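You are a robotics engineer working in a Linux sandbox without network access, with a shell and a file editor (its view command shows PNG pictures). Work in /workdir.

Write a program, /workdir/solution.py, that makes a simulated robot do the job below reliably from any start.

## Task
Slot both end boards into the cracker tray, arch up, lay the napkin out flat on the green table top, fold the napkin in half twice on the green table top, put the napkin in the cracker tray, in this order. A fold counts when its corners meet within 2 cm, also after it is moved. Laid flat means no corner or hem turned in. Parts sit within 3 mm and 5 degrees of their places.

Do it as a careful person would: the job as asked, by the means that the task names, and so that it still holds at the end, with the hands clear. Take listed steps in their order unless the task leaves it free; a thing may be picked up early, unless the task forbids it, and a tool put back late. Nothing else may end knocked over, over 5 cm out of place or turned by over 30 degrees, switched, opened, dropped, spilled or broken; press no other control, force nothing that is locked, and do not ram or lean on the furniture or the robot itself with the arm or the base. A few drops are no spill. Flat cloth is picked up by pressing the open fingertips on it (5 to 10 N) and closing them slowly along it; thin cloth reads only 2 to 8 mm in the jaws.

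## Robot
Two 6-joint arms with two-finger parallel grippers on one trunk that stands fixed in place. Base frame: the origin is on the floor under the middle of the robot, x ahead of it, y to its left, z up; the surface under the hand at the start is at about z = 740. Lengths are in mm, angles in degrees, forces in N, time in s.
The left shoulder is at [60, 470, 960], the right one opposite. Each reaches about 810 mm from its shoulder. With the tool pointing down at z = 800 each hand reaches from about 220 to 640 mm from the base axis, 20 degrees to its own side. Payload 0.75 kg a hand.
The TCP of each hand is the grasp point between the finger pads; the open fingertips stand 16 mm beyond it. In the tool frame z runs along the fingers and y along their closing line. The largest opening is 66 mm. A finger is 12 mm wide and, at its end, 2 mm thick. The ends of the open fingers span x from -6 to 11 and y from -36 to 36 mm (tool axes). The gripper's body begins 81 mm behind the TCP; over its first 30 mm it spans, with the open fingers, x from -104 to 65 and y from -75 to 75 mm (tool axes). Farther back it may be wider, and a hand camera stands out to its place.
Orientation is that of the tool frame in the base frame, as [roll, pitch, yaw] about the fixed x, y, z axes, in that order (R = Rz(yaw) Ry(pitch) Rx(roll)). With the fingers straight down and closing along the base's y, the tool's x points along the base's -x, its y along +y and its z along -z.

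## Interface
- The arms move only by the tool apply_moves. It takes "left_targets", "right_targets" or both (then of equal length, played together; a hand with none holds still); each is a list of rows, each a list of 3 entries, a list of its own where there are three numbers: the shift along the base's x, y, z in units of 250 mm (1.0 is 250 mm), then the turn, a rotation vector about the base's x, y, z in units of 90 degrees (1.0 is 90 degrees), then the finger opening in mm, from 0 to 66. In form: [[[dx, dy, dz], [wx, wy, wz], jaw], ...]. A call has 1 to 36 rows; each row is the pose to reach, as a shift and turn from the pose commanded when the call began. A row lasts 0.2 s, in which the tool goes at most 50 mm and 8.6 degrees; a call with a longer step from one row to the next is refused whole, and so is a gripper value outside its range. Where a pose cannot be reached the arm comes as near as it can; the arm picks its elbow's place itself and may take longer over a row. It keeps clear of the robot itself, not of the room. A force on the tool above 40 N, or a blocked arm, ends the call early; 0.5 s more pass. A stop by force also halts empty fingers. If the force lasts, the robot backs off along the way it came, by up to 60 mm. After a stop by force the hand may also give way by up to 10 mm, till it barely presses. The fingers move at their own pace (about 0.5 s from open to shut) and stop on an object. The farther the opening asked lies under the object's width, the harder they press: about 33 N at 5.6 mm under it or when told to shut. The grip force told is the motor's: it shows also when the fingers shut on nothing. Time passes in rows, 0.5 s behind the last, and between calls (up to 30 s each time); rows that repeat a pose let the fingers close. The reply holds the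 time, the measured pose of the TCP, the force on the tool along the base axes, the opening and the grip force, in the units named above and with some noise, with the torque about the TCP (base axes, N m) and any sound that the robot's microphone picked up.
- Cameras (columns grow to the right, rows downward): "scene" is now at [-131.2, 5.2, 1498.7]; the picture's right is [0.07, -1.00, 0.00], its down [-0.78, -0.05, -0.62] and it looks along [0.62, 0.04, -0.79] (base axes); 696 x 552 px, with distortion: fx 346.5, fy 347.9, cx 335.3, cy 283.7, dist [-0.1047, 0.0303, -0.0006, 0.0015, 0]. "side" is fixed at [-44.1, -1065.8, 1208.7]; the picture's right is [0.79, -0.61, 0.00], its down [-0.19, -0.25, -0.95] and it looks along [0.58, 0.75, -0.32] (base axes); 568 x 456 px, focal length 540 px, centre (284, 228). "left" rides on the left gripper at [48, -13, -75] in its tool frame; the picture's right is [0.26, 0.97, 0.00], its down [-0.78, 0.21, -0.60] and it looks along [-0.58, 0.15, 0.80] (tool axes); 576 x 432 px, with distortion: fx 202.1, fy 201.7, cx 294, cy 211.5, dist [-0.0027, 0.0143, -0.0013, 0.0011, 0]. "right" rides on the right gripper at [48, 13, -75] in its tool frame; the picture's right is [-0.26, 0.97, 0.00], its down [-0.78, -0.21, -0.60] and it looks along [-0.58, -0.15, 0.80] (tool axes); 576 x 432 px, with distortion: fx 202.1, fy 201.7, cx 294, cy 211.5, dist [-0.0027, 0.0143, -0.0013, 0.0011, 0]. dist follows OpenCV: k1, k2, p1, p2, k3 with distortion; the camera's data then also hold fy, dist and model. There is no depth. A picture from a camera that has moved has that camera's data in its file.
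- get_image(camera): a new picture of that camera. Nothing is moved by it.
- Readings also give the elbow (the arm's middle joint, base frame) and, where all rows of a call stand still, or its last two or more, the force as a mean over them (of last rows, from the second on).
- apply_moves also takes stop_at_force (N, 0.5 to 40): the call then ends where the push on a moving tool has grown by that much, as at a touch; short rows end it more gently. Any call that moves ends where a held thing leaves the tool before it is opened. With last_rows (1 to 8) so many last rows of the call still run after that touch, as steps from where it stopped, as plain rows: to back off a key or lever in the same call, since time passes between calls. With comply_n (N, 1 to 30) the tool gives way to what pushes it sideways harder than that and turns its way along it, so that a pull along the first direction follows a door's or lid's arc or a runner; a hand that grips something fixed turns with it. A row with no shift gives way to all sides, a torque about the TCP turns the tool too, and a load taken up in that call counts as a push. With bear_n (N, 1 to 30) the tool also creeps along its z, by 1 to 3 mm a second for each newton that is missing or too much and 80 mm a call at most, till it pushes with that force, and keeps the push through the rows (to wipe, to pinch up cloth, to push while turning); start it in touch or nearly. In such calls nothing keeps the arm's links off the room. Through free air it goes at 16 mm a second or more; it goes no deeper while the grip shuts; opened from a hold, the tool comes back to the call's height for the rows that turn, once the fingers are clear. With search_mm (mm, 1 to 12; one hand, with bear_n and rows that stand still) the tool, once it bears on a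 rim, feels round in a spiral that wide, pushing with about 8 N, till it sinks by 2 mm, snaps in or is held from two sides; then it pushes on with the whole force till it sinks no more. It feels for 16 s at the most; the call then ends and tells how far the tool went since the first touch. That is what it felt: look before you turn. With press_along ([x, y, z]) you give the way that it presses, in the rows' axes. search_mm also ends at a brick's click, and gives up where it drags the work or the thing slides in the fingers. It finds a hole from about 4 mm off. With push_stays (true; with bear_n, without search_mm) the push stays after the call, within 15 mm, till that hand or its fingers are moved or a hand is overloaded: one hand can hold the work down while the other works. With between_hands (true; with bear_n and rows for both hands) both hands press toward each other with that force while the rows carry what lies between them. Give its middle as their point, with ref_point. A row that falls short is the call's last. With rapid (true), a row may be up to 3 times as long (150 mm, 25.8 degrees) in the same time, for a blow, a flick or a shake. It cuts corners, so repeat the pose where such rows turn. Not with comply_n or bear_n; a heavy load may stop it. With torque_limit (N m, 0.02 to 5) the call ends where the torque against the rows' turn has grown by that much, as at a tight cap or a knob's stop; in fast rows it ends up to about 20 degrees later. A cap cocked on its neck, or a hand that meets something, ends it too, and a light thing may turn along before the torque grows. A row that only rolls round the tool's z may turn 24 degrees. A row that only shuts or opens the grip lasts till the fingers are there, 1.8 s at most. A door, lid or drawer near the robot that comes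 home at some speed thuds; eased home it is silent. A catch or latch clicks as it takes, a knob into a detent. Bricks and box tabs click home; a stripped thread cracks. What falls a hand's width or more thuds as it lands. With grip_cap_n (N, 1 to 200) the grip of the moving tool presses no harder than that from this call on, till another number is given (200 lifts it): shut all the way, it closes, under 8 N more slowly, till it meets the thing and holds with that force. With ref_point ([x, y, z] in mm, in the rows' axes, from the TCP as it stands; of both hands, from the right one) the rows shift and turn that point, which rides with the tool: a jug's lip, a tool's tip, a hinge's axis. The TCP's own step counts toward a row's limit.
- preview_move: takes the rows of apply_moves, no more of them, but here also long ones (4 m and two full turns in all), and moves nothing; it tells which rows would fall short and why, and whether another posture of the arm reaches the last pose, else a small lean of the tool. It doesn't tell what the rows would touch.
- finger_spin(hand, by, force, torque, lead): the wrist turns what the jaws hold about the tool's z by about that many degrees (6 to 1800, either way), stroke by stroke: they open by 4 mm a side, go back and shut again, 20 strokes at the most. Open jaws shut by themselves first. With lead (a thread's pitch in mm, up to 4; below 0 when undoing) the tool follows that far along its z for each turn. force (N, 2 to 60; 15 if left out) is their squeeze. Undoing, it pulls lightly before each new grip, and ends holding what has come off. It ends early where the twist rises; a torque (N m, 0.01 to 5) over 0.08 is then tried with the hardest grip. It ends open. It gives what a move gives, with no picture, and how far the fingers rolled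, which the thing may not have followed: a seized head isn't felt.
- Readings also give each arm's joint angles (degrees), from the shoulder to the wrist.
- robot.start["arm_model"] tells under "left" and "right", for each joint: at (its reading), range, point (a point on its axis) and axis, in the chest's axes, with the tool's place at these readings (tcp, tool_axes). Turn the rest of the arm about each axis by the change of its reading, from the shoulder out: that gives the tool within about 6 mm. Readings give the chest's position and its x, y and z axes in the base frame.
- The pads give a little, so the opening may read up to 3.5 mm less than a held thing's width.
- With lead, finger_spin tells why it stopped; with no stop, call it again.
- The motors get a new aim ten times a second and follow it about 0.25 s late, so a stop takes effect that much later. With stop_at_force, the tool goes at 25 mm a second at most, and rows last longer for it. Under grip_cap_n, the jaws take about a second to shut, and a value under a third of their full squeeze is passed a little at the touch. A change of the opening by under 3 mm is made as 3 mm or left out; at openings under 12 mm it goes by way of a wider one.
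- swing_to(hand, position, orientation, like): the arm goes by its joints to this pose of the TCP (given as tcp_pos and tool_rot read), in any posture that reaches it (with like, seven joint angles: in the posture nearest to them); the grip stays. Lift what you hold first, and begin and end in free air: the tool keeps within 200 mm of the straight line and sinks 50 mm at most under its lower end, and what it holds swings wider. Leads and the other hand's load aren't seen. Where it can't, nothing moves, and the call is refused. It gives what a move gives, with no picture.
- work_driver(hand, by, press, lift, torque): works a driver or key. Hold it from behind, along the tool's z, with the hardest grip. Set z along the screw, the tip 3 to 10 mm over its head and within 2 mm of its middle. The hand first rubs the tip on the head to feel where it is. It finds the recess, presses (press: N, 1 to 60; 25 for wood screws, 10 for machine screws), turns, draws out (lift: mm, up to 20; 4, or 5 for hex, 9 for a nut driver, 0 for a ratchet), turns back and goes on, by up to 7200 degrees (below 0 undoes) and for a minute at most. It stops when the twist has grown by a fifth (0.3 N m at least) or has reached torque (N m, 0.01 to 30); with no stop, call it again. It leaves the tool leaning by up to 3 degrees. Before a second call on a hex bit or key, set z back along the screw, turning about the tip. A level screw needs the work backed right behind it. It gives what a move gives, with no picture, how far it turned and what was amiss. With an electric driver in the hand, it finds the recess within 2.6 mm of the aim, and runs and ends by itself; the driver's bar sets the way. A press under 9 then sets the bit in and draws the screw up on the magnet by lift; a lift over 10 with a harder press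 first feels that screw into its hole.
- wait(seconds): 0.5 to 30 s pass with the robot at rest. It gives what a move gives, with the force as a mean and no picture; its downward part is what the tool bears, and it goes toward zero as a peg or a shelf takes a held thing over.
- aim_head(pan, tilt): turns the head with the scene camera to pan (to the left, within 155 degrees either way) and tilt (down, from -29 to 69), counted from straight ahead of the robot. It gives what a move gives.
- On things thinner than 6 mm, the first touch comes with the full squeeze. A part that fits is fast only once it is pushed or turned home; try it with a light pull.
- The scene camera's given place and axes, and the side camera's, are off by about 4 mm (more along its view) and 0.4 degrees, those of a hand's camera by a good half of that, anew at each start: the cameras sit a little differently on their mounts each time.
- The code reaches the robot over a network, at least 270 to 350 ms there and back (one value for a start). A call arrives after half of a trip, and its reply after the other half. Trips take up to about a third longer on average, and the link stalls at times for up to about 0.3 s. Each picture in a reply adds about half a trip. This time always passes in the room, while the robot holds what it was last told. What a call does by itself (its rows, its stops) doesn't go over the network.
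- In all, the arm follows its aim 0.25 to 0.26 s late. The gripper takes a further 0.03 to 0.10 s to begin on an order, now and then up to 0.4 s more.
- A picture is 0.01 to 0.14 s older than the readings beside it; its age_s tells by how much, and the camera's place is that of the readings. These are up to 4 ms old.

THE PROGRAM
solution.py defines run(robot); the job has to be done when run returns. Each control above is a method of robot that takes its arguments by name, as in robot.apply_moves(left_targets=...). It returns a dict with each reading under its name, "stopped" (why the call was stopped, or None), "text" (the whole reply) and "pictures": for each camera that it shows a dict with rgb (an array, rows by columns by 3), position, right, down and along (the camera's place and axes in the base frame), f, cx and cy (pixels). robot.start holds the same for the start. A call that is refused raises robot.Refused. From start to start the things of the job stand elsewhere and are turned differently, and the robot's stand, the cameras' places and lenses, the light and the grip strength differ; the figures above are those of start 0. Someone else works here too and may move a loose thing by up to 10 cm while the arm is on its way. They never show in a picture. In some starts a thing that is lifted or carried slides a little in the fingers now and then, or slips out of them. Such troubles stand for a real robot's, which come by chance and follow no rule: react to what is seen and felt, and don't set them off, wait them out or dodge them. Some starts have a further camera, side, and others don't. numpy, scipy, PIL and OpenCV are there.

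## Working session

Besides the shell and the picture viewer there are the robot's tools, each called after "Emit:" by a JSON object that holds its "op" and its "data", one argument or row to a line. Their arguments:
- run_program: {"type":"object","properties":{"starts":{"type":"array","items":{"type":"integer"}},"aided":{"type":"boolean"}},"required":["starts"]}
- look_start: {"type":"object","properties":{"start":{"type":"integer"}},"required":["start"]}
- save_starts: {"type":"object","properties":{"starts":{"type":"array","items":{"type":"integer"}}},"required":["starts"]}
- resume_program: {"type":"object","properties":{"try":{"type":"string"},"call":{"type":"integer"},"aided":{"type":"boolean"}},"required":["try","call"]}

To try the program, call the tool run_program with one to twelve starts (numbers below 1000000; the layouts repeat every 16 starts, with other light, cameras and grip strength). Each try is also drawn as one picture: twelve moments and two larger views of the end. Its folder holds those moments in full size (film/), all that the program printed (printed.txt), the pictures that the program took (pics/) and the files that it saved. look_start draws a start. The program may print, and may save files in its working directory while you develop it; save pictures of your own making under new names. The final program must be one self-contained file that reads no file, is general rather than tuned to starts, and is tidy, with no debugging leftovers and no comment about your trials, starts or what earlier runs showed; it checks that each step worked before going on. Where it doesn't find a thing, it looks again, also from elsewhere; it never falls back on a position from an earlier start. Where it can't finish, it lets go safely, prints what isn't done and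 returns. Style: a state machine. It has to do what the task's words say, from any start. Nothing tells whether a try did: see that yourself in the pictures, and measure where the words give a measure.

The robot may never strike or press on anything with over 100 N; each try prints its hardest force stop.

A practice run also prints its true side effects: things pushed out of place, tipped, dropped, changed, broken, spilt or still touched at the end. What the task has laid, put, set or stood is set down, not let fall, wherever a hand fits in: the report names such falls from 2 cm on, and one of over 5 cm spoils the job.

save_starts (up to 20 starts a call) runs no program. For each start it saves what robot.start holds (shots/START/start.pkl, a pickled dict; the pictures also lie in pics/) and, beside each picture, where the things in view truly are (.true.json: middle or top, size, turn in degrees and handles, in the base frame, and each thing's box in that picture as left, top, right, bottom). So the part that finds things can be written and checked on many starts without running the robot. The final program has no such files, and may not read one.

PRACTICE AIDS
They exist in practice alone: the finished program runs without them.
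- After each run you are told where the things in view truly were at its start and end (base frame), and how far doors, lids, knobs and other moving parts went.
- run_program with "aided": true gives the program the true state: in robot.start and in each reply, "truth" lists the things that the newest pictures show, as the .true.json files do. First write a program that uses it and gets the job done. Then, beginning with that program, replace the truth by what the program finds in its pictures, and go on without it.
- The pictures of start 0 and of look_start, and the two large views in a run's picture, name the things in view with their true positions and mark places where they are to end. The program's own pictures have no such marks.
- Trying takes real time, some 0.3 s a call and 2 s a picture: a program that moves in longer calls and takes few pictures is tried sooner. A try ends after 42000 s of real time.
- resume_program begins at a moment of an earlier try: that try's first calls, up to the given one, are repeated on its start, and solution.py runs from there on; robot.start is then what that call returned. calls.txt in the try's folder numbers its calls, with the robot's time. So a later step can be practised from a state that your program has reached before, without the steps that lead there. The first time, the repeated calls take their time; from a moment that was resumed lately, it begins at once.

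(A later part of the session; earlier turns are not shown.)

```bash
cd /workdir; ls; wc -l src/*.py dev/*.py; ls runs | tail -20
```

```text
build.sh
dev
pics
runs
shots
solution.py
src
src_024
start0
v
   122 src/a_geom.py
   286 src/b_fit.py
   255 src/c_robot.py
   204 src/d_survey.py
   217 src/e_reach.py
   210 src/f_boards.py
   124 src/g_cloth.py
   349 src/h_plans.py
   152 src/i_hands.py
   215 src/j_job.py
    50 dev/base0.py
    74 dev/common.py
     9 dev/dry.py
    31 dev/dummy.py
    34 dev/e1.py
    26 dev/e10.py
    22 dev/e11.py
     2 dev/e12.py
     3 dev/e13.py
    16 dev/e14.py
    12 dev/e15.py
    18 dev/e16.py
    30 dev/e17.py
     8 dev/e18.py
     8 dev/e19.py
    61 dev/e2.py
    17 dev/e20.py
    10 dev/e21.py
    14 dev/e22.py
     3 dev/e23.py
     3 dev/e24.py
    12 dev/e25.py
    11 dev/e26.py
    60 dev/e27.py
    56 dev/e28.py
    61 dev/e29.py
    23 dev/e3.py
    66 dev/e30.py
    50 dev/e31.py
    53 dev/e32.py
    55 dev/e33.py
    31 dev/e34.py
    12 dev/e4.py
    10 dev/e5.py
    10 dev/e6.py
    22 dev/e7.py
    13 dev/e8.py
    11 dev/e9.py
    49 dev/harness.py
     7 dev/hc.py
   121 dev/lab.py
    13 dev/lg.py
     9 dev/m.py
     7 dev/m2.py
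    18 dev/models0.py
    31 dev/mv.py
     6 dev/p.py
    29 dev/t1.py
     8 dev/t10.py
    15 dev/t11.py
    16 dev/t12.py
    13 dev/t13.py
     9 dev/t14.py
    15 dev/t15.py
    13 dev/t16.py
    14 dev/t17.py
     8 dev/t18.py
    15 dev/t19.py
    16 dev/t2.py
    12 dev/t20.py
     9 dev/t21.py
    11 dev/t22.py
    40 dev/t23.py
     7 dev/t24.py
    10 dev/t25.py
     9 dev/t26.py
     6 dev/t27.py
     4 dev/t28.py
     9 dev/t29.py
    14 dev/t3.py
    14 dev/t30.py
     8 dev/t31.py
     8 dev/t32.py
    19 dev/t33.py
    16 dev/t34.py
    13 dev/t35.py
    16 dev/t36.py
    19 dev/t37.py
    15 dev/t38.py
     8 dev/t39.py
    21 dev/t4.py
    15 dev/t40.py
    24 dev/t41.py
    30 dev/t42.py
    23 dev/t43.py
    17 dev/t5.py
    41 dev/t6.py
    35 dev/t7.py
    44 dev/t8.py
    12 dev/t9.py
    70 dev/trace.py
     6 dev/tx.py
    20 dev/u.py
    54 dev/v.py
    15 dev/zz.py
  4267 total
033_start0
034_start0
035_start0
036_start0
037_start0
038_start0
039_start0
040_start0
041_start0
042_start0
043_start0
044_start0
045_start0
046_start0
047_start0
048_start0
049_start0
050_start0
051_start0
052_start0
```

```bash
cd /workdir; cat src/a_geom.py src/c_robot.py
```

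```text
"""Assembles the cracker tray, lays the napkin flat, folds it twice and puts it in the tray."""
import itertools
import math

import cv2
import numpy as np
from scipy import ndimage, optimize, spatial
from scipy.spatial.transform import Rotation

# ---------------------------------------------------------------- geometry (mm, degrees)

TABLE_Z = 740.0
UP = np.array([0.0, 0.0, 1.0])


def unit(v):
    v = np.asarray(v, float)
    return v / max(np.linalg.norm(v), 1e-9)


def heading(angle):
    """Level unit vector at this angle from the base's x."""
    return np.array([math.cos(math.radians(angle)), math.sin(math.radians(angle)), 0.0])


def bearing(v):
    return math.degrees(math.atan2(v[1], v[0]))


def wrap(angle, period=360.0):
    return (angle + period / 2) % period - period / 2


def turn(vector):
    """Rotation matrix of a rotation vector."""
    return cv2.Rodrigues(np.radians(np.asarray(vector, float)))[0]


def turn_vector(matrix):
    return Rotation.from_matrix(matrix).as_rotvec(degrees=True)


def rot_x(angle):
    c, s = math.cos(math.radians(angle)), math.sin(math.radians(angle))
    return np.array([[1, 0, 0], [0, c, -s], [0, s, c]])


def rot_y(angle):
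    c, s = math.cos(math.radians(angle)), math.sin(math.radians(angle))
    return np.array([[c, 0, s], [0, 1, 0], [-s, 0, c]])


def rot_z(angle):
    c, s = math.cos(math.radians(angle)), math.sin(math.radians(angle))
    return np.array([[c, -s, 0], [s, c, 0], [0, 0, 1]])


def pose(position=(0, 0, 0), rotation=None):
    out = np.eye(4)
    out[:3, 3] = position
    if rotation is not None:
        out[:3, :3] = rotation
    return out


def inverse(T):
    return pose(-T[:3, :3].T @ T[:3, 3], T[:3, :3].T)


def apply(T, points):
    return np.asarray(points, float) @ T[:3, :3].T + T[:3, 3]


def shifted(T, shift):
    return pose(T[:3, 3] + shift, T[:3, :3])


def blend(A, B, part):
    """The pose this part of the way from A to B."""
    swing = turn_vector(B[:3, :3] @ A[:3, :3].T)
    return pose(A[:3, 3] + part * (B[:3, 3] - A[:3, 3]), turn(part * swing) @ A[:3, :3])


def apart(A, B):
    """Distance and angle between two poses."""
    return np.linalg.norm(A[:3, 3] - B[:3, 3]), np.linalg.norm(turn_vector(A[:3, :3] @ B[:3, :3].T))


def yaw_of(T):
    return bearing(T[:3, 0])


# ---------------------------------------------------------------- arm kinematics

SHOULDER = {"left": np.array([60.0, 470.0, 960.0]), "right": np.array([60.0, -470.0, 960.0])}
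UPPER_ARM = np.array([60.0, 0.0, 300.0])
FOREARM, WRIST_TO_TCP, TIP = 300.0, 199.7, 16.0
JOINT_LOW = np.array([-175.0, -104.0, 14.0, -175.0, -105.0, -175.0])
JOINT_HIGH = np.array([175.0, 70.0, 178.0, 175.0, 126.0, 175.0])


def forward(hand, q):
    upper = rot_z(q[0]) @ rot_y(q[1])
    fore = upper @ rot_y(q[2])
    tool = fore @ rot_z(q[3]) @ rot_y(q[4]) @ rot_z(q[5])
    return pose(SHOULDER[hand] + upper @ UPPER_ARM + FOREARM * fore[:, 2] + WRIST_TO_TCP * tool[:, 2], tool)


def joints_for(hand, T):
    """Joint angles (elbow up, wrist unflipped) for a tool pose, or None beyond the arm's length."""
    wrist = T[:3, 3] - WRIST_TO_TCP * T[:3, 2] - SHOULDER[hand]
    upper, crank = np.linalg.norm(UPPER_ARM), math.degrees(math.atan2(UPPER_ARM[0], UPPER_ARM[2]))
    cosine = (wrist @ wrist - upper ** 2 - FOREARM ** 2) / (2 * upper * FOREARM)
    if abs(cosine) > 1:
        return None
    bend = math.acos(cosine)
    rise = math.atan2(math.hypot(wrist[0], wrist[1]), wrist[2]) - math.atan2(
        FOREARM * math.sin(bend), upper + FOREARM * cosine)
    q = [bearing(wrist), math.degrees(rise) - crank, math.degrees(bend) + crank]
    M = (rot_z(q[0]) @ rot_y(q[1] + q[2])).T @ T[:3, :3]
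    return np.array(q + [bearing(M[:, 2]), math.degrees(math.acos(np.clip(M[2, 2], -1, 1))),
                         bearing([-M[2, 0], M[2, 1]])])


# ---------------------------------------------------------------- the robot

class Setback(Exception):
    """A step did not work out; the state machine looks again and decides what to do."""


JOINT_AXES = (2, 1, 1, 2, 1, 2)
JOINT_GIVE = np.array([0.046, 0.016, 0.021, 0.0, 0.0, 0.0])
PAD_X = 4.2
CAMERA_AT = np.array([48.0, 0.0, -75.0])
BLADE = np.vstack([box([-1.0, 9.4], [0.0, 0.8], [TIP]),
                   [[-17.2, 4.4, -30], [22.5, 4.4, -30], [-13.0, 20.0, -30], [17.4, 23.5, -30]]])
FINGER_COVER = [np.vstack([box([-1, 10], [0, 2], [TIP]), box([-25], [6, 12], [-54]),
                           box([22], [4, 24], [-32]), box([24], [4, 30], [-62])]),
                np.vstack([box([-25, 22], [6, 58], [-70, -40]), box([31], [8, 44], [-70, -46])])]
HAND_COVER = [box([-35, 65], [-78, 78], [-125, -68]), box([-110, 40], [-35, 35], [-215, -100])]


def command_for(q, side):
    """What the soft joints must be told so as to stand at q, on this side (-1 to 1) of their dead bands."""
    upper = rot_y(q[1])
    fore = upper @ rot_y(q[2])
    levers = np.array([upper[0] @ UPPER_ARM, FOREARM * fore[0, 2],
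                       WRIST_TO_TCP * (fore @ rot_z(q[3]) @ rot_y(q[4]))[0, 2]]) / FOREARM
    shoulder, elbow = levers @ [1.0, 0.7, 0.3], levers @ [0.0, 1.0, 0.45]
    return q - [0, shoulder, 0.68 * elbow, 0, 0, 0] + side * [0.25, 0.18 + 0.43 * abs(shoulder), 0.5, 0.15, 0.22, 0.2]


def finger_parts(parts, gap):
    return [(part + [0, gap / 2, 0]) * [1, side, 1] for side in (1, -1) for part in parts]


def tool_pose(point, yaw, lean=0.0, toward=None):
    """The tool with its x toward the bearing yaw and its fingers leaning toward another (or the same) bearing."""
    toward = yaw if toward is None else toward
    return pose(point, turn(-heading(toward + 90) * lean) @ rot_z(yaw + 180) @ rot_y(180))


def tool_yaw(T):
    """The yaw that tool_pose was given for this pose."""
    axis = np.cross(T[:3, 2], -UP)
    return yaw_of(turn(unit(axis) * math.degrees(math.acos(np.clip(-T[2, 2], -1, 1)))) @ T[:3, :3])


def viewing_pose(target, eye, yaw, slant=0.0):
    """The tool with its camera at eye and the target this many degrees off the fingers' line, toward the tool's -x."""
    start = tool_pose((0, 0, 0), yaw, -slant, yaw + 180)[:3, :3]
    have, want = start @ rot_y(-slant)[:, 2], unit(np.asarray(target) - eye)
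    rotation = turn(unit(np.cross(have, want)) * math.degrees(math.acos(np.clip(have @ want, -1, 1)))) @ start
    return pose(eye - rotation @ CAMERA_AT, rotation)


def camera_pose(picture):
    u, _, v = np.linalg.svd(np.column_stack([picture["right"], picture["down"], picture["along"]]))
    return pose(picture["position"], u @ v)


class Arm:
    """One arm: its readings, and what is known about the errors in them."""

    def __init__(self, name, reply):
        self.name, self.jaw, self.scooping = name, 66.0, False
        self.offsets, self.mount = np.zeros(6), np.eye(4)
        self.side, self.floor, self.pressing = np.zeros(6), 0.0, False
        self.read(reply)

    def read(self, reply):
        rotation = Rotation.from_euler("xyz", reply[self.name + "_tool_rot"], degrees=True).as_matrix()
        self.reading = pose(reply[self.name + "_tcp_pos"], rotation)
        self.gap, self.force = reply[self.name + "_finger_gap"], np.array(reply[self.name + "_force"], float)
        told = np.delete(reply[self.name + "_joint angles"], 2) * ([-1, 1, 1, -1, 1, -1] if self.name == "left" else 1)
        exact = joints_for(self.name, self.reading)
        self.q = exact if exact is not None and np.abs(exact - told).max() < 1.5 else told

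    @property
    def pose(self):
        return forward(self.name, self.q + self.offsets)

    @property
    def tip(self):
        return apply(self.pose, [PAD_X, 0, TIP])

    def joints(self, T):
        q = joints_for(self.name, T)
        if q is None:
            raise Setback(f"a pose is out of the {self.name} arm's reach")
        return q - self.offsets

    def commanded(self):
        """The pose that the arm has been told, which lies inside the table while it bears on that."""
        if not self.pressing:
            return forward(self.name, command_for(self.q, self.side))
        levers = np.array([forward(self.name, self.q + step)[:3, 3] - self.reading[:3, 3] for step in np.eye(6)])
        return forward(self.name, command_for(self.q, np.zeros(6)) - JOINT_GIVE * (levers @ self.force))

    def lead(self, rows):
        """The poses to command for rows of (joint angles, opening), each joint led through its dead band."""
        last, commands = self.q, []
        for q, jaw in rows:
            push = np.clip(np.abs(q - last) / 0.08 - 0.5, 0, 1)
            self.side, last = self.side + push * (np.sign(q - last) - self.side), np.where(push > 0, q, last)
            commands.append((forward(self.name, command_for(q, self.side)), jaw))
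        return commands

    def slack(self, T):
        """Degrees left to the nearest joint's end or the wrist's straight posture; below 0 out of reach."""
        q = joints_for(self.name, T)
        if q is None:
            return -90.0
        q = q - self.offsets
        return min(np.min(q - JOINT_LOW), np.min(JOINT_HIGH - q), q[4] - 8.0)

    def nearest(self, T):
        """This pose, leaning outward as much as it takes to bring it within reach."""
        axis = -heading(bearing(T[:3, 3] - SHOULDER[self.name]) + 90)
        leaning = (pose(T[:3, 3], turn(axis * lean) @ T[:3, :3]) for lean in (0, 4, 8, -8, 14, -14, 22, 32))
        return next((P for P in leaning if self.slack(P) > 1), T)

    def route(self, A, B):
        """Poses from A to B that turn about the vertical, the way that the wrist allows."""
        a, b = self.joints(A), self.joints(B)
        likely = (b - a) @ [1, 0, 0, -0.5, 0, -1]
        swing, poses = likely + wrap(tool_yaw(B) - tool_yaw(A) - likely), [A]
        for part in (0.2, 0.4, 0.6, 0.8):
            T = blend(A @ pose(rotation=A[:3, :3].T @ rot_z(part * swing) @ A[:3, :3]),
                      B @ pose(rotation=B[:3, :3].T @ rot_z((part - 1) * swing) @ B[:3, :3]), part)
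            inward, plain = heading(bearing(SHOULDER[self.name] - T[:3, 3])), a + part * (b - a)
            nearer = (shifted(T, inward * step) for step in (0, 15, 30, 60, 90))
            poses.append(next((P for P in nearer if self.slack(P) > 1 and np.abs(self.joints(P) - plain).max() < 60),
                              forward(self.name, plain + self.offsets)))
        return poses + [B]

    def covers(self):
        """Convex hulls round the arm's links, in the base frame."""
        q = self.q + self.offsets
        upper = pose(SHOULDER[self.name], rot_z(q[0]) @ rot_y(q[1]))
        fore = upper @ pose(UPPER_ARM, rot_y(q[2]))
        return ([apply(upper, box([-35, 35], [-55, 55], [-60, 330])),
                 apply(fore, box([-35, 35], [-50, 50], [-90, 130])), apply(fore, box([-38, 38], [-35, 35], [130, 330]))]
                + [apply(self.pose, part) for part in HAND_COVER + finger_parts(FINGER_COVER, self.gap)])


class Rig:
    """Moves the arms to true poses and takes pictures with calibrated cameras."""

    def __init__(self, robot):
        self.robot = robot
        self.left, self.right = Arm("left", robot.start), Arm("right", robot.start)
        self.head_error, self.head_doubt = np.eye(4), (5.0, 0.4)

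    def call(self, control, **arguments):
        try:
            reply = getattr(self.robot, control)(**arguments)
        except self.robot.Refused as refusal:
            raise Setback(f"{control} was refused: {refusal}") from None
        if "left_tcp_pos" in reply:
            self.left.read(reply)
            self.right.read(reply)
        return reply

    def look(self, arm=None, shift=1.0, twist=0.4):
        """A picture from an arm's camera, or from the scene camera."""
        name = "scene" if arm is None else arm.name
        picture = self.call("get_image", camera=name)["pictures"][name]
        if arm is None:
            shot = Shot(picture, Frame(camera_pose(picture) @ self.head_error, Play(*self.head_doubt)))
        else:
            hand = Frame(arm.pose, Play(shift, twist))
            shot = Shot(picture, Frame(inverse(arm.reading) @ camera_pose(picture) @ arm.mount, parent=hand))
            shot.hand = hand
            for part in finger_parts(FINGER_COVER, arm.gap):
                shot.hide(apply(arm.pose, part), 3)
        for other in (self.left, self.right):
            for part in other.covers() if other is not arm else ():
                shot.hide(part, 2)
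        shot.trim_hidden()
        return shot

    def play(self, tracks, **options):
        """Runs rows (joint angles, opening) per arm, with long steps parted and in as many calls as it takes."""
        pressing, commands = "bear_n" in options, {}
        for arm in tracks:
            arm.pressing &= not pressing
            commands[arm], arm.pressing = [(arm.commanded(), arm.jaw)], pressing
        for rows in zip(*[arm.lead(rows) for arm, rows in tracks.items()]):
            count = math.ceil(max(np.max(np.divide(apart(done[-1][0], T), [48.0, 8.3]), initial=0.1)
                                  for done, (T, _) in zip(commands.values(), rows)))
            for done, (T, jaw) in zip(commands.values(), rows):
                done += [(blend(done[-1][0], T, (k + 1) / count), jaw) for k in range(count)]
        for first in range(0, max(map(len, commands.values())) - 1, 36):
            parts = {arm: rows[first:first + 37] for arm, rows in commands.items()}
            reply = self.call("apply_moves", **options, **{arm.name + "_targets": [
                [((T[:3, 3] - start[:3, 3]) / 250).tolist(), (turn_vector(T[:3, :3] @ start[:3, :3].T) / 90).tolist(), float(jaw)]
                for T, jaw in rows] for arm, ((start, _), *rows) in parts.items()})
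            for arm, rows in parts.items():
                arm.jaw = rows[-1][1]
            if reply["stopped"] or any(apart(arm.reading, rows[-1][0])[0] > 70 for arm, rows in parts.items()):
                break
        return reply

    def move(self, paths, jaw=None, speed=170.0, hold=0, by_joints=False, **options):
        """Moves arms together along paths of true poses, at this many mm a second at most."""
        paths = {arm: [arm.pose] + (path if isinstance(path, list) else [path]) for arm, path in paths.items()}
        tracks = {arm: [] for arm in paths}
        for leg in range(1, len(next(iter(paths.values())))):
            curves = {arm: self.curve(arm, *path[leg - 1:leg + 1], by_joints) for arm, path in paths.items()}
            count = max(self.row_count(arm, curve, speed) for arm, curve in curves.items())
            for arm, curve in curves.items():
                opening = arm.jaw if jaw is None else jaw.get(arm, arm.jaw) if isinstance(jaw, dict) else jaw
                tracks[arm] += [(curve((k + 1) / count), opening) for k in range(count)]
        return self.play({arm: rows + rows[-1:] * hold for arm, rows in tracks.items()}, **options)

    @staticmethod
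    def curve(arm, A, B, by_joints):
        if by_joints:
            a, b = arm.joints(A), arm.joints(B)
            return lambda part: a + part * (b - a)
        return lambda part: arm.joints(blend(A, B, part))

    @staticmethod
    def row_count(arm, curve, speed):
        poses = [forward(arm.name, curve(part)) for part in np.linspace(0, 1, 7)]
        length, angle = 6 * np.max([apart(a, b) for a, b in zip(poses, poses[1:])], axis=0)
        return max(math.ceil(length / min(speed * 0.2, 36.0)), math.ceil(angle / 6.2), 1)

    def settle(self, goals, within=1.5, tries=2):
        """Corrects the arms until they stand this close to their goals."""
        for _ in range(tries):
            off = {arm: T for arm, T in goals.items() if np.dot(apart(arm.pose, T), [1.0, 1.5]) > within}
            if off:
                self.move(off, speed=80)

    def travel(self, goals, jaw=None, height=900.0):
        """Takes arms to poses by way of a safe height."""
        paths = {}
        for arm, goal in goals.items():
            paths[arm] = arm.route(*(self.raised(arm, T, height) for T in (arm.pose, goal))) + [goal]
        reply = self.move(paths, jaw, by_joints=True)
        for arm, goal in goals.items():
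            if reply["stopped"] or apart(arm.pose, goal)[0] > 30:
                raise Setback(f"the {arm.name} arm did not arrive")

    @staticmethod
    def raised(arm, T, height):
        for part in (1.0, 0.75, 0.5, 0.25):
            higher = shifted(T, UP * part * max(height - T[2, 3], 0))
            if arm.slack(higher) > 0:
                return higher
        return T

    def grip(self, arms, jaw, **options):
        """Opens or shuts the fingers where the hands stand."""
        return self.play({arm: [(arm.q, jaw)] * 2 for arm in arms}, **options)
```

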